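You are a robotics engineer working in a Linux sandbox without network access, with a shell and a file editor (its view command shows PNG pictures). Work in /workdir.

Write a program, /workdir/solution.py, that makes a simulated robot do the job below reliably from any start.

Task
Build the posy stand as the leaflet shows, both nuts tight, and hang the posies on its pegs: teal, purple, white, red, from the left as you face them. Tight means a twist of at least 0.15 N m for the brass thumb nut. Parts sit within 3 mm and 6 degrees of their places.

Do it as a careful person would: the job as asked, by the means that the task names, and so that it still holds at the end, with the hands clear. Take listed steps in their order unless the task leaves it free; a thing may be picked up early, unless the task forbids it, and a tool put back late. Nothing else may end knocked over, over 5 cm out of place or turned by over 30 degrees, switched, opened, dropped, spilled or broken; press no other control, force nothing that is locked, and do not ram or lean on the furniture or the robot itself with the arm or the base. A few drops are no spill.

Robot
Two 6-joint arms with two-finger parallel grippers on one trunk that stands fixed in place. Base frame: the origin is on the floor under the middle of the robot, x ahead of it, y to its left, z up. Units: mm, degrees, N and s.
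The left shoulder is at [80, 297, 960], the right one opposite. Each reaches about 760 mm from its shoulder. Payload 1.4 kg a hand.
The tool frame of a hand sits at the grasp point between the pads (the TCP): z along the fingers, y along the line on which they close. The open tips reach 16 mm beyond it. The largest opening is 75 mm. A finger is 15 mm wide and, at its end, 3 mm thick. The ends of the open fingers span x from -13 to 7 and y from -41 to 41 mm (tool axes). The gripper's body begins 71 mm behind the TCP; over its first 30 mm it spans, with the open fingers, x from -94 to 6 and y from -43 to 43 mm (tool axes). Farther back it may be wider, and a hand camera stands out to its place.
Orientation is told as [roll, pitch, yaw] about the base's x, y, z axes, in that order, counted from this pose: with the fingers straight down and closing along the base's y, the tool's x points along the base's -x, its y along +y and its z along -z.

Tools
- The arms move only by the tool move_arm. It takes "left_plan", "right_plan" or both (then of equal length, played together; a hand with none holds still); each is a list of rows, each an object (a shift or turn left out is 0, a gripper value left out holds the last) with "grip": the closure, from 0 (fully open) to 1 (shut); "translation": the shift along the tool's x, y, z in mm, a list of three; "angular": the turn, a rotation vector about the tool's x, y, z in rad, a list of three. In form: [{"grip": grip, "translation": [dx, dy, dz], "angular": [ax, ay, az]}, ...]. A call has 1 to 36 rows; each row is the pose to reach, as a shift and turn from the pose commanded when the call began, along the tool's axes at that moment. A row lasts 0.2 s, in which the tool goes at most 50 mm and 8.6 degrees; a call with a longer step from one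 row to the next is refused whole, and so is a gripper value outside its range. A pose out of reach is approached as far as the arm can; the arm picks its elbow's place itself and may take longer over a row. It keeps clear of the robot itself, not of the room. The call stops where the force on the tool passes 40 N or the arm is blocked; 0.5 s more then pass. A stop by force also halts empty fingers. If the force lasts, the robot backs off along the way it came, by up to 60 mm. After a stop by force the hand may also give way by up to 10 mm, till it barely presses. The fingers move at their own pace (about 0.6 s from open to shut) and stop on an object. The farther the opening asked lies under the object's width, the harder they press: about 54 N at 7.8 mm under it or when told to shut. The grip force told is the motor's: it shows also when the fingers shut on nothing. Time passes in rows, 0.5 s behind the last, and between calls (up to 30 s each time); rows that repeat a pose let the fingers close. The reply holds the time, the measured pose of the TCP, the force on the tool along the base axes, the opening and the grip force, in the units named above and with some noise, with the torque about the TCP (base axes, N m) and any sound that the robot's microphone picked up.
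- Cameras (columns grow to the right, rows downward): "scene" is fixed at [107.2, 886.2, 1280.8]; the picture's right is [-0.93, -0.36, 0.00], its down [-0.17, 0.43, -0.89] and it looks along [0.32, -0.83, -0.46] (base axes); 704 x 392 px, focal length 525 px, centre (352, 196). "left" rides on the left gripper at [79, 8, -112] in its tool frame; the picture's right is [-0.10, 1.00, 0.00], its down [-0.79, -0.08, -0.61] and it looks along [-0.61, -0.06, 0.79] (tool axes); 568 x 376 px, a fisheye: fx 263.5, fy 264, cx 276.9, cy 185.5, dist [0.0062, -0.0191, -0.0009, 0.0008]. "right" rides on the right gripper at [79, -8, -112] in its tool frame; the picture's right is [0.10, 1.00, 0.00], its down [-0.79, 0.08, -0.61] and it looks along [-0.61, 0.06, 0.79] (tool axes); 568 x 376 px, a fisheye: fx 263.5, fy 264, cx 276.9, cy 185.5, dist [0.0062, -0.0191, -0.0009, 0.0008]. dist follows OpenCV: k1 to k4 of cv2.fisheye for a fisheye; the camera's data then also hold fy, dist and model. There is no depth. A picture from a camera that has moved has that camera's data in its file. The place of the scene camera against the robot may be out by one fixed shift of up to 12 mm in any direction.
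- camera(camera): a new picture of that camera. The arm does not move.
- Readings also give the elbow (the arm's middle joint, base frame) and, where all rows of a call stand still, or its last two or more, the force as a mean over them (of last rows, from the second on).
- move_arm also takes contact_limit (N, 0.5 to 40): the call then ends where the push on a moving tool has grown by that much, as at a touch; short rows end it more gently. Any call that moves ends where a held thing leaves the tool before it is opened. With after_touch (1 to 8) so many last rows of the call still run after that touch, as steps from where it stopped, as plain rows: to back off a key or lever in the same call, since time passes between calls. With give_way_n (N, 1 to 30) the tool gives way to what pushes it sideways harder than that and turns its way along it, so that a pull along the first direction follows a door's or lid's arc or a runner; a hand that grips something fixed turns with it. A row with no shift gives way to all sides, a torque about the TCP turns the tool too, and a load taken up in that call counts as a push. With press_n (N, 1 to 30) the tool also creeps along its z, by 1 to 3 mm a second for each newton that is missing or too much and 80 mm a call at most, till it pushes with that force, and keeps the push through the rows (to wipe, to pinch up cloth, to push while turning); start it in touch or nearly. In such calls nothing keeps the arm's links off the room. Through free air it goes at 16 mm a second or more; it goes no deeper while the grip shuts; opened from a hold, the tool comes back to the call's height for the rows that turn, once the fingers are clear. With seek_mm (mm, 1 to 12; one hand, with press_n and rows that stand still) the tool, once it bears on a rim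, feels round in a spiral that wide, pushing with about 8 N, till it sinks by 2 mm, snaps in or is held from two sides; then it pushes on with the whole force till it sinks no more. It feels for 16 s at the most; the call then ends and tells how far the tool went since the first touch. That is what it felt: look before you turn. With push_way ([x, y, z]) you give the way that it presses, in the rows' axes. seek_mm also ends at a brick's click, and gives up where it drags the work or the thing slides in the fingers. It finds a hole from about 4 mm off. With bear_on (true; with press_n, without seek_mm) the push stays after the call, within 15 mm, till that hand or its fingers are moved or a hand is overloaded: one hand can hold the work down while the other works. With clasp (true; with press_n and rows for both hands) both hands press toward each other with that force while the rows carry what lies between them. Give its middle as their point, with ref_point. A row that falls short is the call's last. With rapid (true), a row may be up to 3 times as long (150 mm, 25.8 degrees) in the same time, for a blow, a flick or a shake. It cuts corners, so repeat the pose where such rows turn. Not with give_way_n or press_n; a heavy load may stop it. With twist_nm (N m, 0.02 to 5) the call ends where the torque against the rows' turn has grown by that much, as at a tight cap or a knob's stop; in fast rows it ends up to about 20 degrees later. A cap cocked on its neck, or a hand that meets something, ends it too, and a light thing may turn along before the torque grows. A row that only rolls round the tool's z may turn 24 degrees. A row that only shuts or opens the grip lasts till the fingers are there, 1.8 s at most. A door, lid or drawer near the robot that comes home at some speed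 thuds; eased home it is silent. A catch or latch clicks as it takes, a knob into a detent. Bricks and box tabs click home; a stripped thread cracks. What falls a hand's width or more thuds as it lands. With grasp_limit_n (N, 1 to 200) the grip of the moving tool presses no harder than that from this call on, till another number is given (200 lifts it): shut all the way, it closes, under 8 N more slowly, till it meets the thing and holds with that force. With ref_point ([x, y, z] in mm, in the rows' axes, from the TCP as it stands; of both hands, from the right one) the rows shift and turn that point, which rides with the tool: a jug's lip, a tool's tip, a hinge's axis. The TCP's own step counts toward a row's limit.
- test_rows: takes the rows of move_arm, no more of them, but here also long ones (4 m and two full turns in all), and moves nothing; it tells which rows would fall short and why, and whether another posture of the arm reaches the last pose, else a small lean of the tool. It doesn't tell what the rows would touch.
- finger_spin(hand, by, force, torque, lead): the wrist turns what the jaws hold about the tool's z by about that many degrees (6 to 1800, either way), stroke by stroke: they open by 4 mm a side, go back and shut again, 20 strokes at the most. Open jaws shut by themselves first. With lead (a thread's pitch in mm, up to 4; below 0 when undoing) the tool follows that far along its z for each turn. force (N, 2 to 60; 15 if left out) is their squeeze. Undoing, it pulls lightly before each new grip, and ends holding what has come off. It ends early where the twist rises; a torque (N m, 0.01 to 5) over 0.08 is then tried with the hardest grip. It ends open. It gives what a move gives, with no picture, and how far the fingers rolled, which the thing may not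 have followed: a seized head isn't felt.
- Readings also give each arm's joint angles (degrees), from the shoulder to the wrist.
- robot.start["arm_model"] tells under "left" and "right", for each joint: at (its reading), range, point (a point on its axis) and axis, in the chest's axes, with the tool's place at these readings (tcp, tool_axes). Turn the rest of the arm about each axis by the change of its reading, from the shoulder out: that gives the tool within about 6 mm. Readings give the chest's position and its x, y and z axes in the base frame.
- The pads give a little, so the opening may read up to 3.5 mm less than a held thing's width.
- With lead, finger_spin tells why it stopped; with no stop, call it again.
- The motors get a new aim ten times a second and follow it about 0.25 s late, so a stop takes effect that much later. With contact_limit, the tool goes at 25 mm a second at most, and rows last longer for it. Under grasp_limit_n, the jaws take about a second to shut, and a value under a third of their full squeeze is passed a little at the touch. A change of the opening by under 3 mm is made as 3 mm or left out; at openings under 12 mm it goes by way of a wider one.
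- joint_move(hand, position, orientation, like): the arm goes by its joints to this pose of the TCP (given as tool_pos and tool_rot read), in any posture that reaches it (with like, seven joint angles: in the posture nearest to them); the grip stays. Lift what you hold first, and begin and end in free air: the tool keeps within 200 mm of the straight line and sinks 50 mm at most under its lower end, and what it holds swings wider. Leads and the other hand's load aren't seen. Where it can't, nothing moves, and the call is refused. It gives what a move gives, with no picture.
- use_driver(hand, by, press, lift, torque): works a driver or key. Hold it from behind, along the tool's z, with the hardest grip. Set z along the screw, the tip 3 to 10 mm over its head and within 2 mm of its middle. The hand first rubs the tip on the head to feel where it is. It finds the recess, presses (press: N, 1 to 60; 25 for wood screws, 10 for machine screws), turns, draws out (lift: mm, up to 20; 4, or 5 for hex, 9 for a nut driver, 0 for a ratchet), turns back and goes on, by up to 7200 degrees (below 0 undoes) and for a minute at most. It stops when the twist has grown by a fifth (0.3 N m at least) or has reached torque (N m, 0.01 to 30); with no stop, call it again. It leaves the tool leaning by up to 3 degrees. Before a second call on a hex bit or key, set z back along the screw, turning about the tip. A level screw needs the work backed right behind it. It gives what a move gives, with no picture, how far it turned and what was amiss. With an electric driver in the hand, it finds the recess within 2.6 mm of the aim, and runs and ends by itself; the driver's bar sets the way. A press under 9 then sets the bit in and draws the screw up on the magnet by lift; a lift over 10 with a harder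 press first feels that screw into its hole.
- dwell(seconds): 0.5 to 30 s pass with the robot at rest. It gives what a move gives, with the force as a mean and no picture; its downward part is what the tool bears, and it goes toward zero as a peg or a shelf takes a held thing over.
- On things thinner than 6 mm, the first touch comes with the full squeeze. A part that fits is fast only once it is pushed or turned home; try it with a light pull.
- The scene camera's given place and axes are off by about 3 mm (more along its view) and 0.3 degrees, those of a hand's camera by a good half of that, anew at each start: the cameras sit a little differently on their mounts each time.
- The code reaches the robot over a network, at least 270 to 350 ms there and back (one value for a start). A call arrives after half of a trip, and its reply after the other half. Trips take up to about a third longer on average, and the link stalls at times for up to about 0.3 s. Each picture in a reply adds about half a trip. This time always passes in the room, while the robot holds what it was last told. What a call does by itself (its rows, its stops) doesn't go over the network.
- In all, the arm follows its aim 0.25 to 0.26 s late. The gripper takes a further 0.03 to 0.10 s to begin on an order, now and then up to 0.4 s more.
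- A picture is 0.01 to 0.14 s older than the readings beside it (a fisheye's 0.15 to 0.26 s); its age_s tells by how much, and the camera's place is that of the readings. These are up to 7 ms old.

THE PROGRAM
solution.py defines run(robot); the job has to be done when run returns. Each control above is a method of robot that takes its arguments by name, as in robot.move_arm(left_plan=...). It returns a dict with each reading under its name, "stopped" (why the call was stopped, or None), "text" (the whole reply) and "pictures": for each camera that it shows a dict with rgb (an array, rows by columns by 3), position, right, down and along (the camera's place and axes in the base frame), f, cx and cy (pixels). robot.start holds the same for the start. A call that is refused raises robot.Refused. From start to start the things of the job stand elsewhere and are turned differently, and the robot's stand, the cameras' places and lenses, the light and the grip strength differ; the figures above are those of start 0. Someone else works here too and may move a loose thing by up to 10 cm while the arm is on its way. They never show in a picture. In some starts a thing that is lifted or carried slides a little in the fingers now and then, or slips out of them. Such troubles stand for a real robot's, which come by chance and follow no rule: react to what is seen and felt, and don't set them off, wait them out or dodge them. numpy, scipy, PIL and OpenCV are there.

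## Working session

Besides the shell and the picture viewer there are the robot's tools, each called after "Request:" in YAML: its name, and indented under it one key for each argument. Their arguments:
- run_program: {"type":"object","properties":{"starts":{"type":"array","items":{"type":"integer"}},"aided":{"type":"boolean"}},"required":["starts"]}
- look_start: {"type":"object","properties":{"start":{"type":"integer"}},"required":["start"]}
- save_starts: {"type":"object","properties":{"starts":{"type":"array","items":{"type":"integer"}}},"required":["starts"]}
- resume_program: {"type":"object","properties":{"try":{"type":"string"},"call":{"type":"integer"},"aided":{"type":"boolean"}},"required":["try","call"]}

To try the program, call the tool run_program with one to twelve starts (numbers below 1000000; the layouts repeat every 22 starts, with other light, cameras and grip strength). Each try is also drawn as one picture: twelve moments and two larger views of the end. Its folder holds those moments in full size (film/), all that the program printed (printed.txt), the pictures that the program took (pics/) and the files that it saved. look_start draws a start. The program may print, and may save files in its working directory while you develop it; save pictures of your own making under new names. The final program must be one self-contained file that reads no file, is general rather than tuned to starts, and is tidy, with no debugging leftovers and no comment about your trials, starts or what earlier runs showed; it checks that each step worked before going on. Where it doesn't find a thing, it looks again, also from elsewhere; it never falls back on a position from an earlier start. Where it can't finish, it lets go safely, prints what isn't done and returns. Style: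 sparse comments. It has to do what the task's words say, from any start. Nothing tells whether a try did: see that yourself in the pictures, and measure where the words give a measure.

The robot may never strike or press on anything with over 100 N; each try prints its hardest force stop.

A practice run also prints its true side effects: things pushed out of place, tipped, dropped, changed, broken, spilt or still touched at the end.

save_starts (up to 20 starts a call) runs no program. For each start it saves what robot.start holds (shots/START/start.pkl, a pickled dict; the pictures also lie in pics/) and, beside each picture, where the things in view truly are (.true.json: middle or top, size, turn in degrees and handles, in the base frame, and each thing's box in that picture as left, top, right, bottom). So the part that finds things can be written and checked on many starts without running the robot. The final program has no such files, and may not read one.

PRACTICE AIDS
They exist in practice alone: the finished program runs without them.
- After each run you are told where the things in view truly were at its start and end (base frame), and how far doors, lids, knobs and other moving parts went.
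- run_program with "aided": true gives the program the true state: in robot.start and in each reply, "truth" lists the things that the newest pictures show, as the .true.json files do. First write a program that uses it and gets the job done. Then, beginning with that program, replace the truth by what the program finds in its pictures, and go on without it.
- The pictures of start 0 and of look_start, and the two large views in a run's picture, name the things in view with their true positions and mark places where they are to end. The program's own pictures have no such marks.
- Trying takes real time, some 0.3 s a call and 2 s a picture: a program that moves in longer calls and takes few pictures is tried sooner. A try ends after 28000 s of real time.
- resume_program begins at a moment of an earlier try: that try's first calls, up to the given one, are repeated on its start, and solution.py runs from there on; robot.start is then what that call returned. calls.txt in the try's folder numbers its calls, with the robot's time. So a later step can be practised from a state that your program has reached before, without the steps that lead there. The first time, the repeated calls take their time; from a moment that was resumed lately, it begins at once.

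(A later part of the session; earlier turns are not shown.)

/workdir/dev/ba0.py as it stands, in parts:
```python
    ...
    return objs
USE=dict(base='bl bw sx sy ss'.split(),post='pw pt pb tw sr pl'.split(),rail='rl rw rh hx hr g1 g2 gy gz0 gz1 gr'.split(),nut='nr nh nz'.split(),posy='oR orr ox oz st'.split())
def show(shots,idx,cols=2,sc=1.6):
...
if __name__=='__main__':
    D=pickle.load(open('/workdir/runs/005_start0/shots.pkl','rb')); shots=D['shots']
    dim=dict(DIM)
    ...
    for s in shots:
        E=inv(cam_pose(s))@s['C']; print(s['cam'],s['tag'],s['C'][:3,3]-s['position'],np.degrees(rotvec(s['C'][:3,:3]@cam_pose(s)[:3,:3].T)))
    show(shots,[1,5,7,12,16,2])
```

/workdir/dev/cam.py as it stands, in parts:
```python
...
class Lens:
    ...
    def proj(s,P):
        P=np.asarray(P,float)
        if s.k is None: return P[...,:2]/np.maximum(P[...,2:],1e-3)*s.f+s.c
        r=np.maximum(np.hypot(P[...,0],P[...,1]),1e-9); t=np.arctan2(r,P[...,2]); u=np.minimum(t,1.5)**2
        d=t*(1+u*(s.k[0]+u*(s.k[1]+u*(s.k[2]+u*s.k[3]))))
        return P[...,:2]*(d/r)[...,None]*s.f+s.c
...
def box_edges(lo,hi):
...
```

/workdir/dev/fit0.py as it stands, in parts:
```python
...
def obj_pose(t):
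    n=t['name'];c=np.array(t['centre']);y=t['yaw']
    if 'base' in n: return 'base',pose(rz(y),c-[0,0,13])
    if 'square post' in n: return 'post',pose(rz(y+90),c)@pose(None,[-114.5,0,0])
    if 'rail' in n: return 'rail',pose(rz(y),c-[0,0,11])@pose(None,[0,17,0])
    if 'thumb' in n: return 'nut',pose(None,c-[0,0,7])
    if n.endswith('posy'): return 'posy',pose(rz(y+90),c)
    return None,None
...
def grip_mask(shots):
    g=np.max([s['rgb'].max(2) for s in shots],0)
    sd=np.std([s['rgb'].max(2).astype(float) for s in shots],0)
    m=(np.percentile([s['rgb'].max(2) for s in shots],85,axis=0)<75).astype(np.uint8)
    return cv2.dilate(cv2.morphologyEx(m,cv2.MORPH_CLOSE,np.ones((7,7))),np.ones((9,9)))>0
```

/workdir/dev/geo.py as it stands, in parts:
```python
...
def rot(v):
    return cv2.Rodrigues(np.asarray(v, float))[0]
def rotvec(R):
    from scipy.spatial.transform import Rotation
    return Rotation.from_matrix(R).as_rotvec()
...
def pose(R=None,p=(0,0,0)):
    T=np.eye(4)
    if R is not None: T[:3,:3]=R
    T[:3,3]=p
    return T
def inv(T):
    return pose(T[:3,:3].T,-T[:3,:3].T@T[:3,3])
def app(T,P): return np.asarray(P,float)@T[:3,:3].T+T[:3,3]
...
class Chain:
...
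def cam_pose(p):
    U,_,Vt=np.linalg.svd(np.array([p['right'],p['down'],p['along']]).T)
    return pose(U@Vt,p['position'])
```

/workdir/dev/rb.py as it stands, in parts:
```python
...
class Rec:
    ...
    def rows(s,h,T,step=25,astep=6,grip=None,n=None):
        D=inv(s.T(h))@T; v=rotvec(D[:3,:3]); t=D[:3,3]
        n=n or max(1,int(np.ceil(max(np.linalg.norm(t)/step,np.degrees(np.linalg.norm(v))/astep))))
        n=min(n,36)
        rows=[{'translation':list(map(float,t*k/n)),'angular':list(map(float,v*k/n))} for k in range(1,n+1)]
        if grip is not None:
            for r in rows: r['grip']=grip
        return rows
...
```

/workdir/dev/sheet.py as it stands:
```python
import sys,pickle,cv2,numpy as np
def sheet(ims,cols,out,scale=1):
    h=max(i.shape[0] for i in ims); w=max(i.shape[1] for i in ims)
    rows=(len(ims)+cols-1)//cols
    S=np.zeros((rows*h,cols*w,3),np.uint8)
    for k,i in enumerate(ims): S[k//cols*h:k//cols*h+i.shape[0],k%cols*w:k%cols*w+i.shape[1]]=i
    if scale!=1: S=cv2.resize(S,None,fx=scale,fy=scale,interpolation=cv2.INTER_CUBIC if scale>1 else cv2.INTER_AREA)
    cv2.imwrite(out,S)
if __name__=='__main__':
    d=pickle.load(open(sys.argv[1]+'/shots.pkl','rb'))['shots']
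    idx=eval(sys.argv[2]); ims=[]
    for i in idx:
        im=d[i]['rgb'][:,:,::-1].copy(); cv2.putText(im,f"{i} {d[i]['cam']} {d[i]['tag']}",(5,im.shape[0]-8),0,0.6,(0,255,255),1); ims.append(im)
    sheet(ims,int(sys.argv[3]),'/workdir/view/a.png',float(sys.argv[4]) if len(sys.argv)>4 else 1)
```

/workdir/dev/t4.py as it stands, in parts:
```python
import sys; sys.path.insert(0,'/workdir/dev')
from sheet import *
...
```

```bash
cd /workdir; cat > dev/fit1.py <<'EOF'
from cam import *
def unit(v): return v/np.maximum(np.linalg.norm(v,axis=-1,keepdims=True),1e-12)
RIM,CREASE,HOLE=0,1,2
class O:
    def __init__(s,eye): s.eye=eye; s.rows=[]; s.boxes=[]
    def add(s,P,D,I,k,v=True):
        n=len(P); s.rows.append(np.c_[P,np.broadcast_to(D,P.shape),np.broadcast_to(I,P.shape),np.full(n,k),np.broadcast_to(v,n)])
    def seg(s,p,q,I,k,n,v=True,pad=0.15):
        p=np.array(p,float);q=np.array(q,float)
        s.add(p+(q-p)*np.linspace(pad,1-pad,n)[:,None],unit(q-p),I,k,v)
    def box(s,lo,hi,n,skip=()):
        s.boxes.append((np.array(lo,float),np.array(hi,float)))
        for k,(p,q,n1,n2) in enumerate(box_edges(lo,hi)):
            if k in skip: continue
            a,b=(s.eye-p)@n1,(s.eye-p)@n2; r=np.linalg.norm(s.eye-(p+q)/2)
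            s.seg(p,q,-n1-n2,CREASE if min(a,b)>0 else RIM,n[k//4],max(a,b)>0 and not 0<min(a,b)<0.12*r,0.04 if n[k//4]>8 else 0.2)
    def circ(s,c,r,k,n,v=True):
        a=np.arange(n)*2*np.pi/n; u=np.c_[np.cos(a),np.sin(a),0*a]
        s.add(np.array(c)+r*u,np.c_[-u[:,1],u[:,0],0*a],-u,k,v if not callable(v) else v(u))
    def rod(s,p,q,r,n,tip=True):
        p=np.array(p,float);q=np.array(q,float); d=unit(q-p); w=unit(np.cross(d,s.eye-p))
        for g in(-1,1): s.seg(p+g*r*w,q+g*r*w,-g*w,RIM,n)
        if tip: s.add((q+0*w)[None],w,-d,RIM)
    def torus(s,c,R,r,n):
        a=np.arange(n)*2*np.pi/n; u=np.c_[np.cos(a),np.sin(a),0*a]; t=np.c_[-u[:,1],u[:,0],0*a]
        P=np.array(c)+R*u; w=unit(np.cross(t,s.eye-P))
        for g in(-1,1): s.add(P+g*r*w,t,-g*w,RIM,u[:,0]>-0.7)
    def out(s):
        M=np.vstack(s.rows); V=M[:,10]>0
        for lo,hi in s.boxes: V=V&~hidden(M[:,:3],s.eye,lo,hi)
        return M[:,:3],M[:,3:6],M[:,6:9],M[:,9].astype(int),V
def hidden(P,eye,lo,hi,m=0.3):
    d=eye-P; d=np.where(np.abs(d)<1e-9,1e-9,d)
    a=(lo+m-P)/d;b=(hi-m-P)/d
    t0=np.minimum(a,b).max(1);t1=np.maximum(a,b).min(1)
    return (t0<t1)&(t1>0)&(t0<1)
DIM=dict(bl=160,bw=45,sx=135,sy=0,ss=7.3,pw=11,pt=20,pb=200,tw=7.2,sr=2.5,pl=229,rl=152,rw=11,rh=22,hx=135,hr=3.4,g1=30,g2=90,gy=45,gz0=11,gz1=17,gr=2,nr=12,nh=2.5,nz=14,oR=12.5,orr=2,ox=54,oz=0,st=6.5)
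SOLID=dict(base=([-160,-45,0],[160,45,26]),post=([20,-11,-11],[200,11,11]),rail=([-152,-11,0],[152,11,22]),posy=([-69,-22,-11],[20,22,11]),nut=([-10,-10,0],[10,10,14]))
def model(kind,eye,d):
    o=O(eye)
    if kind=='base':
        o.box([-d['bl'],-d['bw'],0],[d['bl'],d['bw'],26],(30,10,3))
        for g in(-1,1):
            c=np.array([g*d['sx'],d['sy'],26]); k=d['ss']*np.array([[-1,-1,0],[1,-1,0],[1,1,0],[-1,1,0]])
            for i in range(4): o.seg(c+k[i],c+k[(i+1)%4],-k[i]-k[(i+1)%4],HOLE,3,eye[2]>26,0.25)
    if kind=='post':
        w=d['pw'];t=d['tw']
        o.box([d['pt'],-w,-w],[d['pb'],w,w],(20,4,4))
        o.box([0,-t,-t],[d['pt'],t,t],(3,3,3),skip=(6,7,9,11)[:0]+(5,7,10,11))
        o.rod([d['pb'],0,0],[d['pl'],0,0],d['sr'],4)
    if kind=='rail':
        o.box([-d['rl'],-d['rw'],0],[d['rl'],d['rw'],d['rh']],(30,4,3))
        for g in(-1,1):
            o.circ([g*d['hx'],0,d['rh']],d['hr'],HOLE,8,eye[2]>d['rh'])
            for x in(d['g1'],d['g2']): o.rod([g*x,-d['rw'],d['gz0']],[g*x,-d['gy'],d['gz1']],d['gr'],4)
    if kind=='nut':
        o.circ([0,0,d['nz']],d['nr'],RIM,20,lambda u:u@eye<12); o.circ([0,0,0],d['nr'],RIM,20,lambda u:u@eye>12); o.circ([0,0,d['nz']],d['nh'],HOLE,8)
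    if kind=='posy':
        o.torus([d['ox'],0,d['oz']],d['oR'],d['orr'],20)
        o.rod([10,0,0],[38,0,0],d['st'],6,False)
    return o.out()
from fit0 import obj_pose,grip_mask
def bilinear(img,uv):
    sh=uv.shape[:-1]; m=uv.reshape(-1,sh[-1],2).astype(np.float32)
    return cv2.remap(img,m,None,cv2.INTER_LINEAR,borderMode=cv2.BORDER_REPLICATE).reshape(sh+img.shape[2:])
class View:
    def __init__(s,p,mask=None):
        s.lens=Lens(p); rgb=p['rgb'].astype(np.float32); s.raw=p['rgb']
        b=cv2.blur(rgb,(5,5))[::4,::4].reshape(-1,3); b=b[(b.min(1)>70)&(b.max(1)<240)]
        c=np.log(b/b.mean(1,keepdims=True)); m=np.zeros(3)
        for r in(0.2,0.1,0.05,0.04):
            k=np.linalg.norm(c-m,axis=1)<r
            if k.sum()>50: m=np.median(c[k],0)
        s.rgb=cv2.GaussianBlur(rgb/np.exp(m).astype(np.float32),(0,0),0.5)
        s.warm=(s.rgb[...,0]-s.rgb[...,2])/(s.rgb[...,0]+s.rgb[...,2]+20)
        s.mask=np.zeros(rgb.shape[:2],bool) if mask is None else mask
        s.wood=np.clip((s.warm-0.03)/0.08,0,1).astype(np.float32)
    def ok(s,uv):
        h,w=s.mask.shape; i=np.clip(uv.astype(int),0,[w-1,h-1])
        return (uv[:,0]>3)&(uv[:,0]<w-4)&(uv[:,1]>3)&(uv[:,1]<h-4)&~s.mask[i[:,1],i[:,0]]
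    def edges(s,uv,nrm,kind,R):
        t=np.arange(-R-2,R+2.01,0.5); tan=np.c_[-nrm[:,1],nrm[:,0]]
        p=sum(bilinear(s.rgb,uv[:,None]+t[None,:,None]*nrm[:,None]+k*tan[:,None]) for k in(-1,0,1))/3
        lum=p.mean(2); wl=p[...,0]-p[...,2]; w=wl/(p[...,0]+p[...,2]+20)
        d=lambda a,k:a[:,4+k:a.shape[1]-4+k]-a[:,4-k:a.shape[1]-4-k]
        t=t[4:-4]; norm=lum.mean(1,keepdims=True)+20
        g=np.hypot(d(lum,1),1.5*d(wl,1))/norm
        gate=np.where(kind[:,None]==RIM,0.15+np.clip(d(w,3)/0.08,0,1),np.where(kind[:,None]==HOLE,0.05+np.clip(-d(lum,3)/norm/0.15,0,1),0.6))
        pk=np.zeros_like(g,bool); pk[:,1:-1]=(g[:,1:-1]>=g[:,:-2])&(g[:,1:-1]>g[:,2:])
        q=np.clip(g/0.08,0,1)*gate*pk
        i=np.clip(np.argmax(q*(0.6+np.minimum(g,0.3))*np.exp(-0.5*(t/(0.8*R))**2),1),1,len(t)-2); r=np.arange(len(i))
        a,b,c=g[r,i-1],g[r,i],g[r,i+1]
        return t[i]+0.5*np.clip(0.5*(a-c)/np.minimum(a-2*b+c,-1e-9),-1,1),q[r,i]
def delta(x): return pose(rot(x[3:6]/100),x[:3])
def logd(E): return np.r_[E[:3,3],100*rotvec(E[:3,:3])]
def samples(view,kind,X,dim,others=()):
    eye=inv(X)[:3,3]; P,D,I,K,V=model(kind,eye,dim); Pc=app(X,P); L=view.lens; uv=L.proj(Pc)
    V=V&view.ok(uv)&(Pc[:,2]>0.35*np.linalg.norm(Pc,axis=1))
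    for k2,X2 in others:
        Y=inv(X2); lo,hi=SOLID[k2]; V&=~hidden(app(Y,Pc),Y[:3,3],np.array(lo),np.array(hi),-1.5)
    Pc,uv,K=Pc[V],uv[V],K[V]
    G=np.stack([(L.proj(Pc+0.01*e)-uv)/0.01 for e in np.eye(3)],2)
    t=np.einsum('nij,nj->ni',G,D[V]@X[:3,:3].T); n=unit(np.c_[t[:,1],-t[:,0]])
    n*=np.sign((np.einsum('nij,nj->ni',G,I[V]@X[:3,:3].T)*n).sum(1))[:,None]
    J=np.concatenate([G,np.cross(Pc[:,None],G)/100],2)
    return dict(uv=uv,n=n,K=K,J=J,V=V,P=P,eye=eye,sc=np.linalg.norm(t,axis=1))
def coarse(view,S,J,rng,sig=(5,3.5,2.5,1.5,1.2,1.0),N=1200):
    k=S['K']==RIM; uv,n,J=S['uv'][k],S['n'][k],J[k]; w=np.minimum(S['sc'][k],1)
    if len(uv)>220:
        i=rng.choice(len(uv),220,False); uv,n,J,w=uv[i],n[i],J[i],w[i]
    m=J.shape[2]; mu=np.zeros(m); Lc=np.eye(m); J2=J.reshape(-1,m)
    best=mu[None]
    for it,sg in enumerate(sig):
        img=cv2.GaussianBlur(view.wood,(0,0),sg*0.7)
        x=best[rng.integers(len(best),size=N)]+rng.standard_normal((N,m))@Lc.T; x[:len(best)]=best
        u=uv+(x@J2.T).reshape(N,-1,2)
        sc=((bilinear(img,u+n*sg)-bilinear(img,u-n*sg))@w)/w.sum()-0.004*(x**2).sum(1)
        o=np.argsort(-sc)[:30]; best=x[o]
        Hh=J2.T@J2/len(uv); Lc=np.linalg.cholesky(np.linalg.inv(Hh/(0.6*sg)**2+np.eye(m)*4))
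    return best[0],sc[o[0]]
EOF
cat > dev/ba1.py <<'EOF'
import sys; sys.path.insert(0,'/workdir/dev')
from fit1 import *
from sheet import sheet
import pickle
np.set_printoptions(precision=2,suppress=True,linewidth=170)
USE=dict(base='bl bw sx sy ss'.split(),post='pw pt pb tw sr pl'.split(),rail='rl rw rh hx hr g1 g2 gy gz0 gz1 gr'.split(),nut='nr nh nz'.split(),posy='oR orr ox oz st'.split())
def load(run):
    D=pickle.load(open(f'/workdir/runs/{run}/shots.pkl','rb')); shots=D['shots']
    masks={h:grip_mask([s for s in shots if s['cam']==h]) for h in ('left','right')}
    objs={}
    for s in shots:
        s['v']=View(s,masks.get(s['cam'])); s['C']=cam_pose(s); s['objs']=[]
        for t in s['truth']:
            k,T=obj_pose(t)
            if k:
                key=(t['name'],tuple(t['centre'])); objs.setdefault(key,[k,T,T.copy()]); s['objs'].append(key)
    return D['start'],shots,objs
def pairs(s,objs,dim):
    Xs={key:inv(s['C'])@objs[key][1] for key in s['objs']}
    for key,X in Xs.items():
        k=objs[key][0]
        if k in('nut','posy') and np.linalg.norm(X[:3,3])>350: continue
        S=samples(s['v'],k,X,dim,[(objs[o][0],Xs[o]) for o in Xs if o!=key])
        if len(S['uv'])>5: yield key,k,X,S
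def init(s,objs,dim):
    rng=np.random.default_rng(0)
    for sd in (np.array([5,5,5,4,4,4.]),np.array([3,3,3,1.5,1.5,1.5])):
        L=[S for _,_,_,S in pairs(s,objs,dim)]
        if not L: return
        S={k:np.concatenate([a[k] for a in L]) for k in('uv','n','K','J','sc')}
        x,s['sc']=coarse(s['v'],S,-S['J']*sd,rng)
        s['C']=s['C']@delta(x*sd)
def adj(X):
    R,p=X[:3,:3],X[:3,3]; A=np.zeros((6,6)); A[:3,:3]=A[3:,3:]=R; A[:3,3:]=np.cross(p,R.T).T/100; return A
def bundle(shots,objs,dim,free_dims,sched):
    keys=list(objs); ns=len(shots); no=len(keys); N=6*ns+3*no+len(free_dims)
    for it,R in enumerate(sched):
        H=np.zeros((N,N));b=np.zeros(N);tot=[]
        for i,s in enumerate(shots):
            s['pts']=[]; inl=[]
            for key,k,X,S in pairs(s,objs,dim):
                off,q=s['v'].edges(S['uv'],S['n'],S['K'],R)
                wt=q/(1+(off/(0.25*R+0.1))**2)**2/0.5**2*np.minimum(S['sc'],1)
                Jn=np.einsum('ni,nij->nj',S['n'],S['J']); j=keys.index(key)
                cols=[-Jn,(Jn@adj(X))[:,[0,1,5]]]; idx=list(range(6*i,6*i+6))+[6*ns+3*j+a for a in range(3)]
                for a,nm in enumerate(free_dims):
                    if nm in USE[k]:
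                        d2=dict(dim);d2[nm]+=0.01
                        dP=(model(k,S['eye'],d2)[0]-S['P'])[S['V']]@X[:3,:3].T/0.01
                        cols.append((Jn[:,:3]*dP).sum(1)[:,None]); idx.append(6*ns+3*no+a)
                J=np.hstack(cols); H[np.ix_(idx,idx)]+=J.T@(J*wt[:,None]); b[idx]+=J.T@(wt*off)
                tot+=list(np.abs(off[q>0.3])); good=(np.abs(off)<1)&(q>0.3); inl+=list(good); s['pts'].append((S['uv'],good))
            s['inl']=(np.mean(inl),len(inl)) if inl else (0,0)
            s['H']=H[6*i:6*i+6,6*i:6*i+6].copy()
            e=logd(inv(s['C'])@cam_pose(s)); w=1/np.array([6,6,6,4,4,4.])**2
            H[6*i:6*i+6,6*i:6*i+6]+=np.diag(w); b[6*i:6*i+6]+=w*e
        for j,key in enumerate(keys):
            k,T,T0=objs[key]; e=logd(inv(T)@T0)[[0,1,5]]; w=1/np.array([.3,.3,.5])**2*(1 if R<4 else 100)
            a=6*ns+3*j; H[a:a+3,a:a+3]+=np.diag(w); b[a:a+3]+=w*e
        for a in range(len(free_dims)): H[6*ns+3*no+a,6*ns+3*no+a]+=0.5 if it>0 else 1e6
        x=np.linalg.solve(H,b)
        for i,s in enumerate(shots): s['C']=s['C']@delta(x[6*i:6*i+6])
        for j,key in enumerate(keys):
            y=x[6*ns+3*j:][:3]; objs[key][1]=objs[key][1]@delta(np.array([y[0],y[1],0,0,0,y[2]]))
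        for a,nm in enumerate(free_dims): dim[nm]+=x[6*ns+3*no+a]
    print('median',np.median(tot),len(tot))
def show(shots,idx,cols=2,sc=1.6):
    ims=[]
    for i in idx:
        s=shots[i]; im=cv2.resize(s['rgb'][:,:,::-1],None,fx=sc,fy=sc,interpolation=cv2.INTER_CUBIC)
        for uv,w in s['pts']:
            for a,k in zip(uv,w): cv2.circle(im,tuple(np.int32(((a+.5)*sc-.5)*16)),14,(0,255,0) if k else (0,0,255),-1,cv2.LINE_AA,4)
        ims.append(im)
    sheet(ims,cols,'/workdir/view/a.png')
if __name__=='__main__':
    start,shots,objs=load('005_start0'); dim=dict(DIM)
    for s in shots: init(s,objs,dim)
    bundle(shots,objs,dim,list(dim),(5,5,5,4,4,3,3,3,3,2,2,2,2))
    print({k:round(float(v),2) for k,v in dim.items()})
    for s in shots:
        print(s['cam'],s['tag'],s['C'][:3,3]-s['position'],np.degrees(rotvec(s['C'][:3,:3]@cam_pose(s)[:3,:3].T)),np.array([s['sc'],*s['inl']]))
    show(shots,[1,5,7,12,16,2])
EOF
time python3 dev/ba1.py
```

```text
median 0.21083898842334747 5109
{'bl': 159.79, 'bw': 44.56, 'sx': 135.15, 'sy': -0.33, 'ss': 7.0, 'pw': 10.86, 'pt': 19.55, 'pb': 194.24, 'tw': 7.04, 'sr': 2.88, 'pl': 230.49, 'rl': 151.79, 'rw': 10.84, 'rh': 21.6, 'hx': 134.98, 'hr': 3.5, 'g1': 30.16, 'g2': 90.3, 'gy': 44.25, 'gz0': 9.49, 'gz1': 17.78, 'gr': 2.16, 'nr': 11.25, 'nh': 2.69, 'nz': 13.94, 'oR': 12.35, 'orr': 1.95, 'ox': 53.34, 'oz': 0.07, 'st': 6.01}
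left rail [4.71 3.53 4.49] [-1.03  2.4  -0.4 ] [  0.51   0.77 306.  ]
left railend [4.1  2.94 3.47] [-2.04  2.07 -0.24] [  0.5   0.8 320. ]
left railside [ 2.27 -0.96  5.22] [-1.87  2.   -0.37] [  0.48   0.92 264.  ]
left hi [5.14 4.64 5.11] [-0.21  2.51 -0.48] [  0.51   0.84 350.  ]
left nut [5.59 4.86 5.06] [-0.01  2.43 -0.2 ] [  0.51   0.81 259.  ]
left tenon [4.51 3.97 4.7 ] [-1.25  2.34 -0.39] [  0.46   0.75 229.  ]
left stud [-0.04  5.81 -0.69] [-0.18  3.12 -0.62] [  0.52   0.76 101.  ]
left socket [-0.72  5.37  0.24] [-0.08  2.38 -1.02] [  0.53   0.78 152.  ]
left socket [2.76 6.14 3.14] [-0.42  2.42 -0.37] [  0.49   0.85 252.  ]
left home [3.67 3.23 4.86] [-0.47  2.42 -0.48] [  0.53   0.84 397.  ]
right purple [-5.32 -1.57 -2.54] [ 0.45 -1.39  1.66] [  0.47   0.83 478.  ]
right purple [-5.13 -2.15 -2.4 ] [ 0.43 -1.34  1.55] [  0.48   0.83 349.  ]
right white [-5.91 -1.22 -3.27] [ 0.52 -1.17  1.64] [  0.5    0.86 532.  ]
right white [-2.12 -0.09 -1.34] [ 0.29 -1.21  1.33] [  0.56   0.89 197.  ]
right teal [-3.8  -4.09 -1.1 ] [-0.02 -0.94  1.31] [  0.53   0.88 181.  ]
right red [-4.85 -1.35 -1.03] [-0.33 -0.99  1.6 ] [  0.48   0.83 270.  ]
right base [-5.5  -1.51 -2.78] [-0.02 -1.02  1.68] [  0.54   0.92 480.  ]
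right base [-5.63 -0.54 -3.3 ] [ 0.08 -1.13  1.65] [  0.55   0.92 463.  ]
real	0m22.317s
user	0m24.482s
sys	0m0.260s
```

View /workdir/view/a.png

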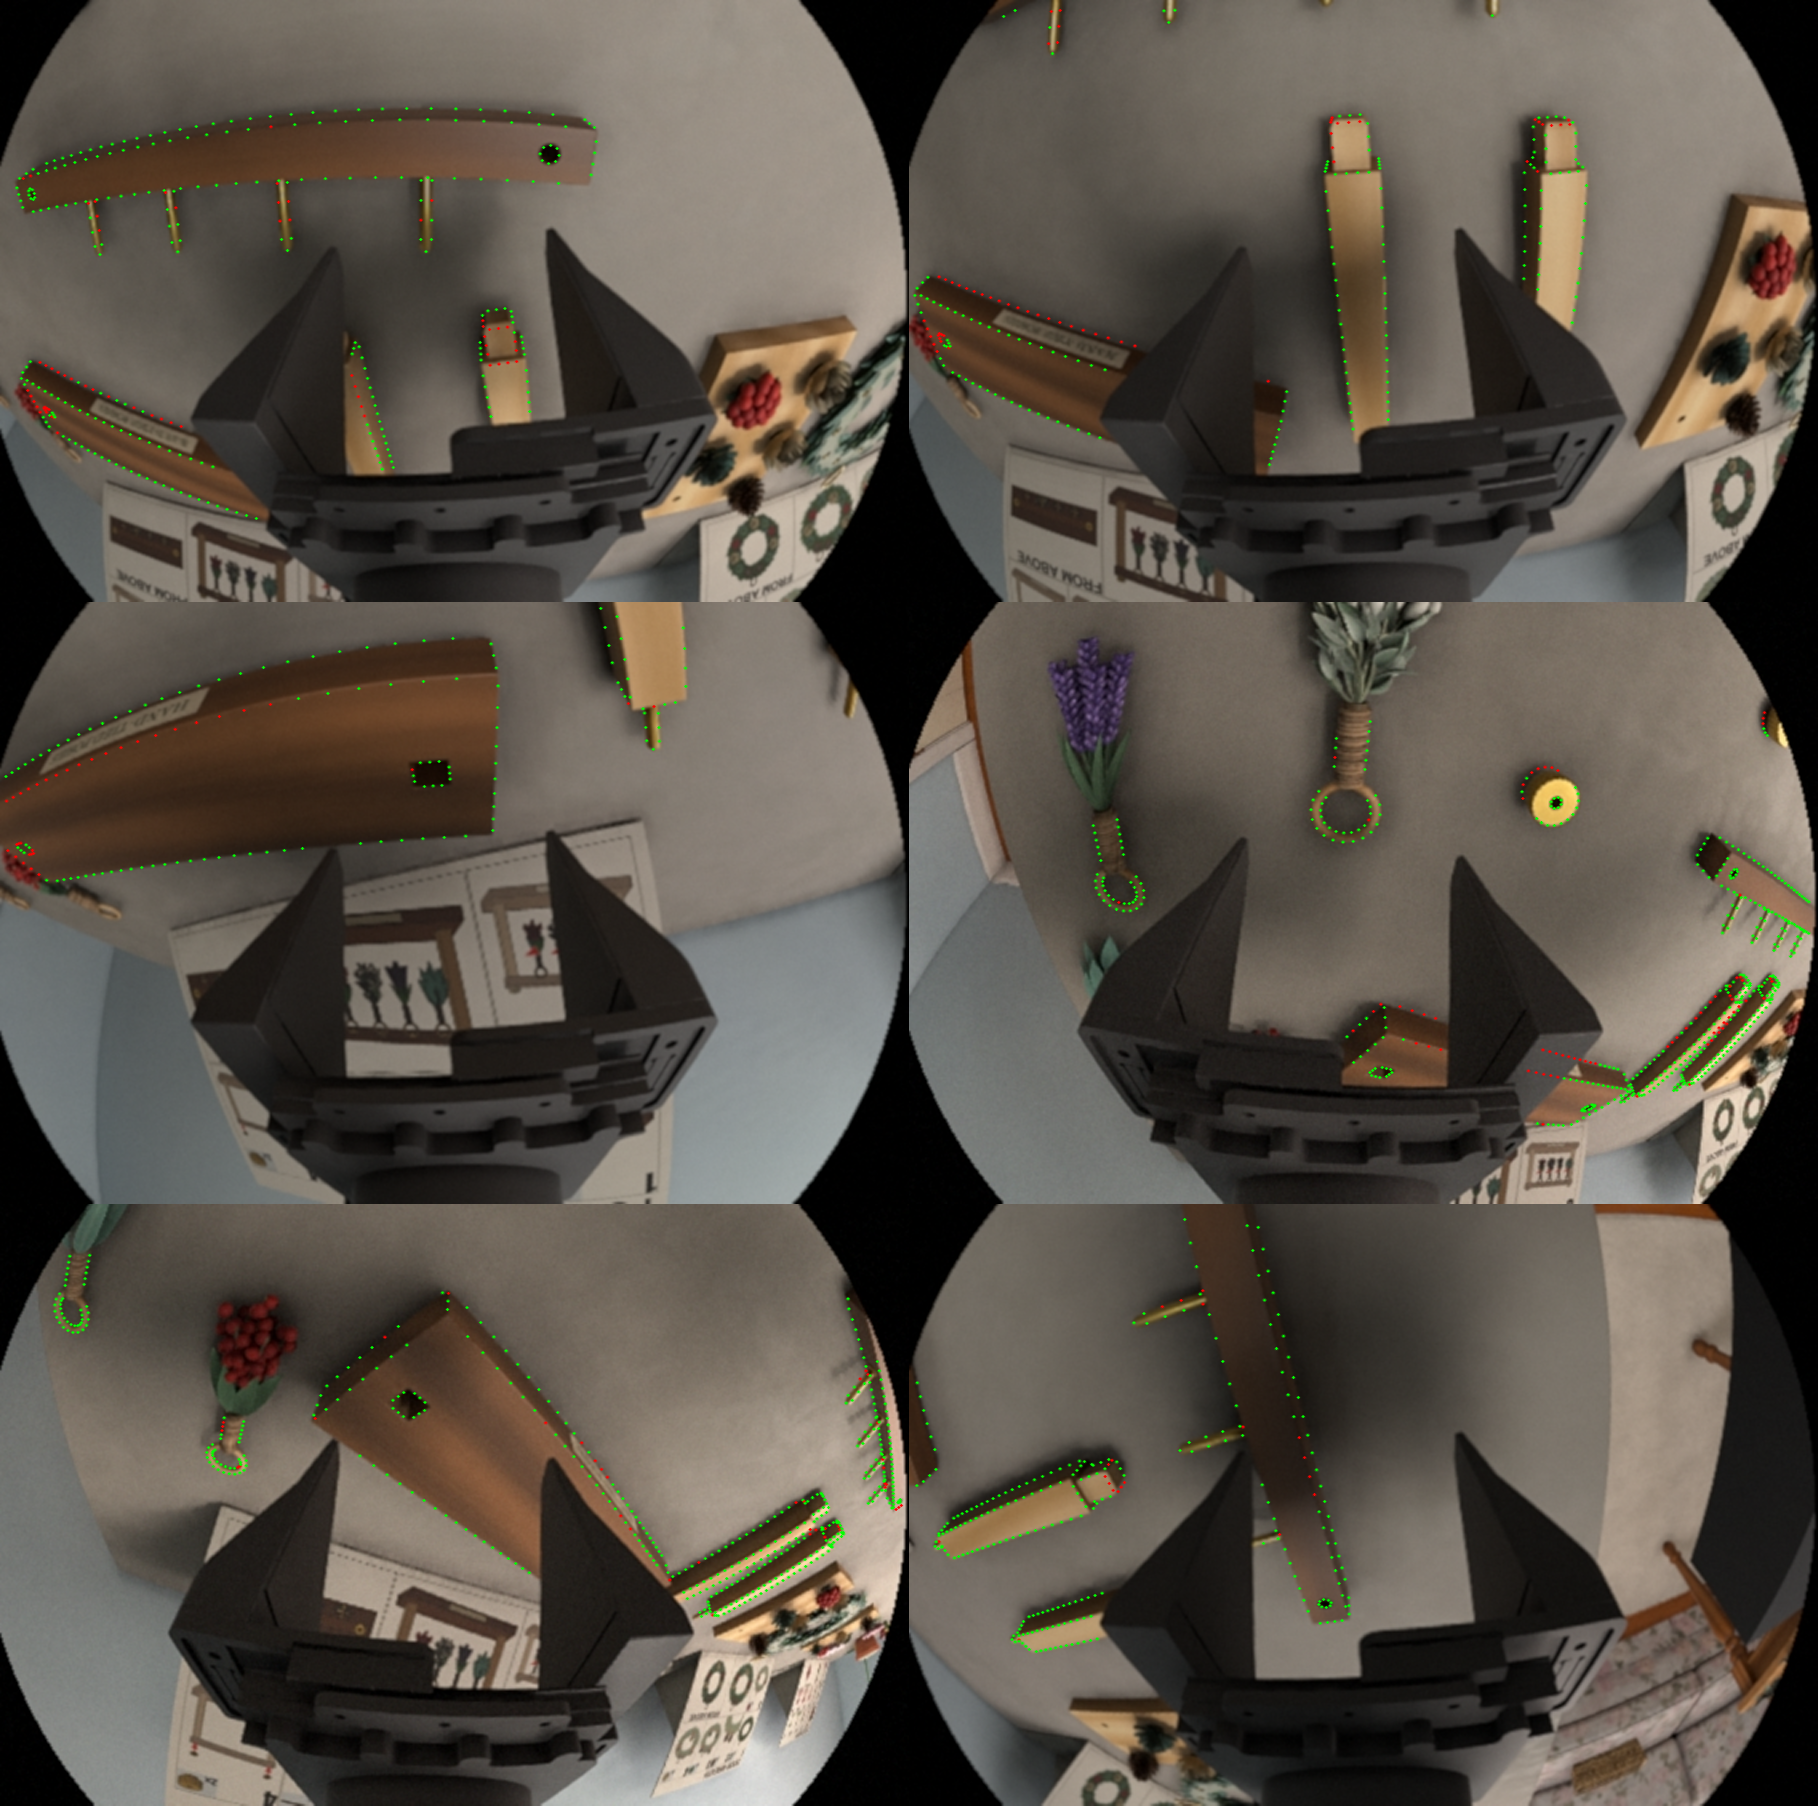

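```bash
cd /workdir; cat > dev/ba2.py <<'EOF'
from ba1 import *
cv2.setNumThreads(1)
for run in sys.argv[1:]:
    start,shots,objs=load(run); dim=dict(DIM); dim.update(pb=194.5,gz0=10,gz1=18,sr=3,ox=53.5,st=6)
    for s in shots: init(s,objs,dim)
    bundle(shots,objs,dim,list(dim),(5,4,3,3,3,2,2,2))
    print(run,{k:round(float(v),2) for k,v in dim.items()})
    print(np.array([s['inl'][0] for s in shots]))
    pickle.dump({'start':start,'shots':[{k:v for k,v in s.items() if k not in('v','rgb','pts')} for s in shots],'objs':objs},open(f'/workdir/dev/cal_{run}.pkl','wb'))
EOF
cd dev; export OMP_NUM_THREADS=1; (python3 ba2.py 006_start1 006_start4 > a.log &  python3 ba2.py 006_start9 006_start19 > b.log; wait); cat a.log b.log
```

```text
median 0.16817577183246613 24857
006_start1 {'bl': 159.9, 'bw': 44.44, 'sx': 135.19, 'sy': -0.16, 'ss': 7.22, 'pw': 10.82, 'pt': 19.59, 'pb': 194.4, 'tw': 7.02, 'sr': 3.09, 'pl': 229.73, 'rl': 152.11, 'rw': 10.88, 'rh': 21.63, 'hx': 135.31, 'hr': 3.58, 'g1': 30.1, 'g2': 90.22, 'gy': 43.91, 'gz0': 10.46, 'gz1': 17.56, 'gr': 2.01, 'nr': 11.19, 'nh': 2.77, 'nz': 13.89, 'oR': 12.34, 'orr': 1.76, 'ox': 53.79, 'oz': 0.19, 'st': 5.81}
[0.89 0.84 0.87 0.72 0.87 0.88 0.86 0.76 0.83 0.8  0.88 0.86 0.85 0.87 0.84 0.8  0.84 0.88 0.81 0.88 0.87 0.91 0.91 0.75 0.89 0.87 0.88 0.79 0.77 0.87 0.95 0.8  0.81
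 0.73 0.78 0.85 0.77 0.85 0.91 0.76 0.92 0.95 0.87 0.77 0.74 0.85 0.84 0.79 0.92 0.76 0.8  0.76 0.93 0.85 0.7  0.96 0.86 0.93 0.9  0.9  0.6  0.88 0.75 0.93 0.91 0.94
 0.79 0.76 0.93 0.87 0.95 0.81 0.81 0.63]
median 0.21871691197156906 25762
006_start4 {'bl': 159.81, 'bw': 44.4, 'sx': 135.29, 'sy': 0.1, 'ss': 6.93, 'pw': 10.81, 'pt': 19.69, 'pb': 194.34, 'tw': 7.04, 'sr': 3.14, 'pl': 229.4, 'rl': 152.39, 'rw': 10.88, 'rh': 21.2, 'hx': 135.58, 'hr': 3.3, 'g1': 30.15, 'g2': 90.5, 'gy': 44.05, 'gz0': 10.84, 'gz1': 17.68, 'gr': 2.33, 'nr': 11.15, 'nh': 2.52, 'nz': 13.24, 'oR': 12.25, 'orr': 2.06, 'ox': 53.7, 'oz': 0.13, 'st': 5.51}
[0.86 0.87 0.93 0.81 0.86 0.92 0.87 0.88 0.84 0.89 0.81 0.88 0.86 0.84 0.85 0.91 0.88 0.85 0.82 0.86 0.84 0.85 0.91 0.88 0.86 0.89 0.81 0.79 0.9  0.96 0.85 0.91 0.85
 0.86 0.86 0.83 0.88 0.95 0.74 0.87 0.88 0.82 0.87 0.86 0.86 0.88 0.81 0.79 0.9  0.87 0.82 0.8  0.93 0.86 0.86 0.83 0.96 0.95 0.96 0.93 0.9  0.84 0.93 0.87 0.88 0.9
 0.9  0.83 0.85 0.89 0.88 0.87 0.77 0.66]
median 0.18452706933021545 25839
006_start9 {'bl': 159.77, 'bw': 44.35, 'sx': 135.03, 'sy': -0.47, 'ss': 7.15, 'pw': 10.81, 'pt': 19.42, 'pb': 194.4, 'tw': 7.06, 'sr': 3.09, 'pl': 229.87, 'rl': 151.9, 'rw': 10.87, 'rh': 21.52, 'hx': 135.02, 'hr': 3.55, 'g1': 30.08, 'g2': 90.28, 'gy': 44.35, 'gz0': 9.6, 'gz1': 16.95, 'gr': 1.67, 'nr': 11.17, 'nh': 2.76, 'nz': 13.5, 'oR': 12.3, 'orr': 1.84, 'ox': 53.53, 'oz': 0.07, 'st': 5.98}
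[0.86 0.79 0.76 0.85 0.65 0.78 0.83 0.81 0.72 0.87 0.69 0.69 0.79 0.84 0.76 0.76 0.91 0.79 0.7  0.7  0.78 0.87 0.85 0.88 0.86 0.89 0.82 0.83 0.79 0.88 0.81 0.8  0.8
 0.83 0.83 0.81 0.9  0.88 0.88 0.85 0.88 0.9  0.92 0.89 0.9  0.82 0.79 0.72 0.84 0.79 0.83 0.78 0.85 0.92 0.87 0.93 0.91 0.94 0.93 0.94 0.9  0.92 0.86 0.9  0.84 0.86
 0.94 0.89 0.9  0.77 0.94 0.92 0.91 0.88]
median 0.224946066737175 26110
006_start19 {'bl': 159.53, 'bw': 44.39, 'sx': 135.02, 'sy': -0.04, 'ss': 7.01, 'pw': 10.82, 'pt': 19.23, 'pb': 194.01, 'tw': 7.05, 'sr': 3.13, 'pl': 229.53, 'rl': 151.95, 'rw': 10.87, 'rh': 21.16, 'hx': 135.16, 'hr': 3.38, 'g1': 30.08, 'g2': 90.23, 'gy': 44.03, 'gz0': 10.86, 'gz1': 17.56, 'gr': 2.46, 'nr': 11.18, 'nh': 2.51, 'nz': 13.27, 'oR': 12.28, 'orr': 1.91, 'ox': 53.25, 'oz': 0.14, 'st': 5.6}
[0.89 0.84 0.82 0.83 0.8  0.77 0.83 0.8  0.83 0.77 0.78 0.8  0.85 0.87 0.71 0.78 0.84 0.79 0.88 0.83 0.84 0.87 0.89 0.76 0.85 0.83 0.75 0.76 0.78 0.8  0.84 0.88 0.9
 0.84 0.77 0.73 0.68 0.8  0.92 0.71 0.91 0.98 0.63 0.77 0.91 0.59 0.94 0.78 0.78 0.73 0.77 0.91 0.77 0.93 0.9  0.78 0.83 0.9  0.84 0.94 0.85 0.68 0.92 0.82 0.78 0.8
 0.76 0.77 0.88 0.79 0.91 0.86 0.94 0.89]
```

```bash
cd /workdir; cat > dev/kin.py <<'EOF'
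from fit1 import *
import pickle,sys
np.set_printoptions(precision=2,suppress=True,linewidth=190)
def jac(ch,q,C):
    T,p,a=ch.fk(q,True); R=C[:3,:3].T
    return np.r_[R@np.cross(a,C[:3,3]-p).T,100*R@a.T]*np.pi/180
def grav(ch,q):
    T,p,a=ch.fk(q,True)
    coms=[(1,(p[1]+p[2])/2,1.4),(2,(p[2]+p[3])/2,1.0),(3,(p[3]+p[4])/2,0.45),(4,p[5],0.4),(5,app(T,[-40,0,-90]),0.7)]
    return np.array([sum(np.cross((c-p[j])/1000,[0,0,-9.81*m])@a[j] for l,c,m in coms if l>=j) for j in range(6)])
def data(run,h):
    D=pickle.load(open(f'/workdir/dev/cal_{run}.pkl','rb')); ch=Chain(D['start']['arm_model'][h]); out=[]; prev=q6(D['start'][h+'_joint angles'])
    for s in D['shots']:
        if s['cam']!=h: continue
        q=q6(s['read'][h+'_joint angles']); C=cam_pose(s)
        out.append(dict(q=q,J=jac(ch,q,C),e=logd(inv(C)@s['C']),H=s['H'],g=grav(ch,q),dq=q-prev,C=C,n=s['inl'][1])); prev=q
    return out,ch
def solve(d,feat,sd,floor=(0.3,0.1)):
    W=[np.linalg.inv(4*np.linalg.inv(s['H']+1e-6*np.eye(6))+np.diag([floor[0]]*3+[floor[1]]*3)**2) for s in d]
    A=[feat(s) for s in d]; w=np.ones(len(d))
    for _ in range(5):
        H=sum(k*a.T@m@a for k,a,m in zip(w,A,W))+np.diag(1/np.array(sd)**2.); x=np.linalg.solve(H,sum(k*a.T@m@s['e'] for k,a,m,s in zip(w,A,W,d)))
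        r=np.array([s['e']-a@x for s,a in zip(d,A)]); chi=np.array([e@m@e for e,m in zip(r,W)]); w=1/(1+chi/(4*np.median(chi)))
    return x,r,chi
if __name__=='__main__':
  for run in ('006_start1','006_start4','006_start9','006_start19'):
    for h in ('left','right'):
        d,ch=data(run,h)
        print(run,h,'raw',np.sqrt(np.mean([s['e']**2 for s in d],0))*[1,1,1,.573,.573,.573])
        for name,feat,sd in [('off',lambda s:np.c_[s['J'],np.eye(6)],[3]*6+[1.5]*3+[.3]*3),
                         ('off+g',lambda s:np.c_[s['J'],np.eye(6),(s['J']*s['g'])[:,1:]],[3]*6+[1.5]*3+[.3]*3+[1]*5),
                         ('off+g+b',lambda s:np.c_[s['J'],np.eye(6),(s['J']*s['g'])[:,1:],s['J']*np.sign(s['dq']),(s['J']*np.tanh(s['g']/0.05))[:,1:]],[3]*6+[1.5]*3+[.3]*3+[1]*16)]:
            x,r,chi=solve(d,feat,sd)
            print('   ',name,'res',1.48*np.median(np.abs(r),0)*[1,1,1,.573,.573,.573],'chi',round(np.median(chi),1),x)
EOF
cd dev; python3 kin.py
```

```text
006_start1 left raw [5.58 2.55 2.02 1.08 2.12 1.05]
    off res [2.19 1.38 1.51 0.31 0.22 0.37] chi 33.1 [ 0.21  0.04  0.72 -1.14  1.1   2.13 -0.39  1.72 -1.9  -0.62  0.46  0.35]
    off+g res [1.4  1.85 1.06 0.29 0.21 0.34] chi 22.3 [ 0.22 -1.32  0.8  -1.2   1.12  2.14 -0.28  0.88 -0.73 -0.53  0.42  0.33  0.12  0.01  0.45  0.03 -0.06]
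    off+g+b res [1.38 1.52 0.83 0.29 0.19 0.33] chi 21.4 [ 0.23 -1.03  0.93 -1.25  1.14  2.16 -0.33  1.09 -1.02 -0.57  0.43  0.34  0.11 -0.04  0.34 -0.24 -0.01 -0.07  0.02 -0.01  0.01 -0.03  0.03 -0.11  0.1   0.09  0.07 -0.06]
006_start1 right raw [4.56 5.16 3.09 2.12 1.79 1.75]
    off res [3.32 3.08 2.23 0.36 0.36 0.46] chi 55.7 [ 0.8  -1.15  2.15 -3.6   1.    0.22  0.5   3.09 -2.15 -0.47 -0.05 -0.05]
    off+g res [2.22 2.76 1.4  0.36 0.25 0.31] chi 30.7 [ 0.82 -3.21  2.66 -3.52  1.03  0.28  0.76  1.98  0.05 -0.33 -0.08 -0.11  0.18 -0.06  0.41  0.44  0.65]
    off+g+b res [2.24 2.64 1.25 0.4  0.2  0.33] chi 30.6 [ 0.83 -2.84  2.76 -3.73  1.04  0.28  0.72  2.2  -0.21 -0.29 -0.07 -0.11  0.18 -0.12  0.36 -0.9   0.01  0.05 -0.03 -0.03  0.05  0.01  0.01 -0.32  0.31  0.17  0.25  0.3 ]
006_start4 left raw [6.42 4.79 5.47 2.45 1.61 1.94]
    off res [2.79 2.58 1.32 0.26 0.3  0.44] chi 53.5 [ 0.6  -1.54  2.64 -3.82  0.69  1.52 -0.49  0.71 -6.68 -0.72  0.35  0.21]
    off+g res [1.93 1.75 1.23 0.29 0.27 0.33] chi 27.1 [ 0.53 -3.62  3.33 -3.97  0.66  1.46 -1.02  0.32 -5.22 -0.42  0.36  0.27  0.16 -0.02  0.02  0.09  0.96]
    off+g+b res [2.   1.8  1.14 0.31 0.24 0.3 ] chi 23.8 [ 0.54 -3.39  3.46 -4.07  0.65  1.48 -1.03  0.08 -5.12 -0.45  0.35  0.27  0.18 -0.11  0.11 -0.33  0.03  0.05 -0.03 -0.    0.07  0.05  0.06 -0.38  0.38  0.08  0.11  0.65]
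006_start4 right raw [2.72 5.82 1.38 1.82 1.23 2.75]
    off res [1.11 1.51 1.   0.25 0.2  0.28] chi 17.4 [ 0.89  0.15  0.41 -1.18  1.96 -1.8   1.14  1.68 -2.3  -0.44 -0.16 -0.23]
    off+g res [1.01 1.55 0.91 0.27 0.16 0.27] chi 16.7 [ 0.89 -0.41  0.22 -1.18  1.97 -1.8   1.25  1.27 -1.53 -0.39 -0.18 -0.24  0.04  0.04  0.23  0.07  0.13]
    off+g+b res [1.07 1.4  1.08 0.26 0.17 0.28] chi 15.1 [ 0.9  -0.38  0.43 -1.28  1.98 -1.79  1.2   1.31 -1.71 -0.38 -0.15 -0.22  0.05 -0.    0.21  0.21  0.01 -0.   -0.05 -0.02  0.01  0.05  0.02 -0.04  0.05  0.08  0.    0.14]
006_start9 left raw [2.19 4.01 2.55 1.2  0.74 1.52]
    off res [1.01 1.17 0.91 0.22 0.21 0.16] chi 25.3 [-1.    0.53 -0.45  1.17 -1.54  0.02 -0.9  -0.7  -0.66 -0.51 -0.07  0.02]
    off+g res [1.13 1.04 0.73 0.22 0.21 0.21] chi 21.0 [-0.97  0.59 -0.6   1.25 -1.53  0.05 -0.9  -1.77 -0.14 -0.55 -0.06  0.   -0.01 -0.02  0.66 -0.19 -0.42]
    off+g+b res [1.36 1.13 0.77 0.2  0.2  0.2 ] chi 16.7 [-0.98  0.53 -1.12  1.31 -1.52  0.05 -0.97 -1.86 -0.21 -0.48 -0.09 -0.01 -0.01  0.09  0.33 -0.71 -0.03 -0.08 -0.01  0.01 -0.11 -0.09 -0.1   0.06 -0.12  0.09  0.12 -0.53]
006_start9 right raw [2.29 6.82 2.54 2.13 0.85 2.53]
    off res [1.49 1.41 1.   0.26 0.17 0.3 ] chi 31.2 [ 0.88  0.71 -0.52 -0.18  2.72 -1.13  0.65  0.28 -0.35 -0.35 -0.08 -0.1 ]
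    off+g res [1.51 1.53 1.01 0.3  0.14 0.3 ] chi 24.0 [ 0.89  0.74 -1.25 -0.13  2.71 -1.12  0.63 -0.38  0.22 -0.4  -0.1  -0.11 -0.01  0.11  0.26  0.07  0.82]
    off+g+b res [1.41 1.71 1.17 0.27 0.19 0.29] chi 23.3 [ 0.89  0.78 -1.3  -0.1   2.71 -1.13  0.59 -0.4  -0.   -0.46 -0.08 -0.1  -0.01  0.14  0.2   0.47  0.03 -0.05  0.02  0.03  0.01  0.04  0.08  0.09 -0.14  0.03 -0.05  0.53]
006_start19 left raw [2.79 2.33 3.95 1.13 1.68 1.97]
    off res [2.26 1.84 1.21 0.3  0.26 0.31] chi 55.2 [-0.31  0.79 -1.14  2.33  0.32  1.62  0.91 -1.3   4.7  -0.83  0.2  -0.04]
    off+g res [1.35 1.67 1.16 0.27 0.27 0.35] chi 43.4 [-0.28  1.28 -0.99  2.1   0.35  1.66  1.03 -1.52  4.01 -0.61  0.11 -0.09 -0.04 -0.08  0.6  -1.12 -0.83]
    off+g+b res [1.6  1.6  1.27 0.27 0.32 0.34] chi 45.3 [-0.29  1.18 -0.87  2.09  0.35  1.68  1.09 -1.42  3.88 -0.7   0.12 -0.08 -0.03 -0.09  0.74 -1.27 -0.02 -0.07 -0.02 -0.02  0.02 -0.1   0.    0.13 -0.1  -0.06  0.04 -0.38]
006_start19 right raw [4.07 4.66 3.32 2.48 2.09 0.76]
    off res [1.1  1.21 0.77 0.21 0.19 0.17] chi 17.7 [ 0.59  0.32  0.19  0.34  3.06  1.75 -0.06  2.2  -1.08  0.   -0.05 -0.05]
    off+g res [1.1  1.28 0.86 0.2  0.17 0.17] chi 17.6 [ 0.59  0.43 -0.26  0.4   3.07  1.76 -0.09  1.81 -0.77 -0.04 -0.06 -0.06 -0.01  0.08  0.03  0.35  0.15]
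    off+g+b res [1.07 1.28 0.86 0.19 0.21 0.14] chi 15.5 [ 0.59  0.29 -0.26 -1.51  3.06  1.75 -0.12  1.78 -0.71 -0.04 -0.09 -0.07 -0.    0.08 -0.02  0.23 -0.    0.    0.    0.04 -0.    0.03 -0.07  0.03 -0.03  1.96  0.05 -0.15]
```

```bash
cd /workdir/dev; cat > kin2.py <<'EOF'
from kin import *
run,h=sys.argv[1:3]
d,ch=data(run,h)
d.sort(key=lambda s:s['q'][int(sys.argv[3])])
for s in d:
    T=ch.fk(s['q']); Tt=s['C']@delta(s['e'])@inv(s['C'])@T
    Ji=np.linalg.inv(s['J']); cov=Ji@np.linalg.inv(s['H']+1e-6*np.eye(6))@Ji.T
    if np.sqrt(np.diag(cov)).max()>0.12: continue
    print(np.degrees(s['q']).round(0),'dq',Ji@s['e'],'tcp',(Tt[:3,3]-T[:3,3]).round(1),'rot',np.degrees(rotvec(Tt[:3,:3]@T[:3,:3].T)).round(1),T[:3,3].round(0))
EOF
python3 kin2.py 006_start1 right 1
```

```text
[ 17.  -9. 134.  36.  64.  34.] dq [ 1.05 -2.78  1.96 -3.04  1.49  0.67] tcp [1.6 2.  1.8] rot [-0.1 -3.8  0. ] [ 270. -137.  916.]
[ 57.   3. 115.  44. 119.  56.] dq [ 2.09 -0.97  0.92 -2.01  2.32  1.25] tcp [-1.9  8.2  4.2] rot [ 1.2 -3.   0.3] [281. -50. 928.]
[ 17.  13. 123.  34.  68. -64.] dq [ 1.35 -2.61  2.54 -3.41  1.28  0.79] tcp [1.  4.4 4. ] rot [-0.2 -3.4  0.4] [ 358. -186.  840.]
[ 16.  23. 116.  13.  98. -58.] dq [ 1.08 -2.09  2.55 -3.24  1.25  0.46] tcp [-0.6  4.6  7.6] rot [-0.1 -3.   0.1] [ 479. -246.  840.]
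[ 15.  24. 105.  47.  85. -49.] dq [ 1.08 -2.26  2.75 -3.65  0.88  0.52] tcp [1.9 4.8 2.1] rot [-0.  -3.2  0.5] [ 398. -233.  851.]
[41. 32. 88. 54. 92. 23.] dq [ 1.22 -1.31  1.86 -3.42  1.73  0.74] tcp [ 2.3  7.  -0. ] rot [ 0.6 -3.3  0.3] [348. -39. 872.]
```

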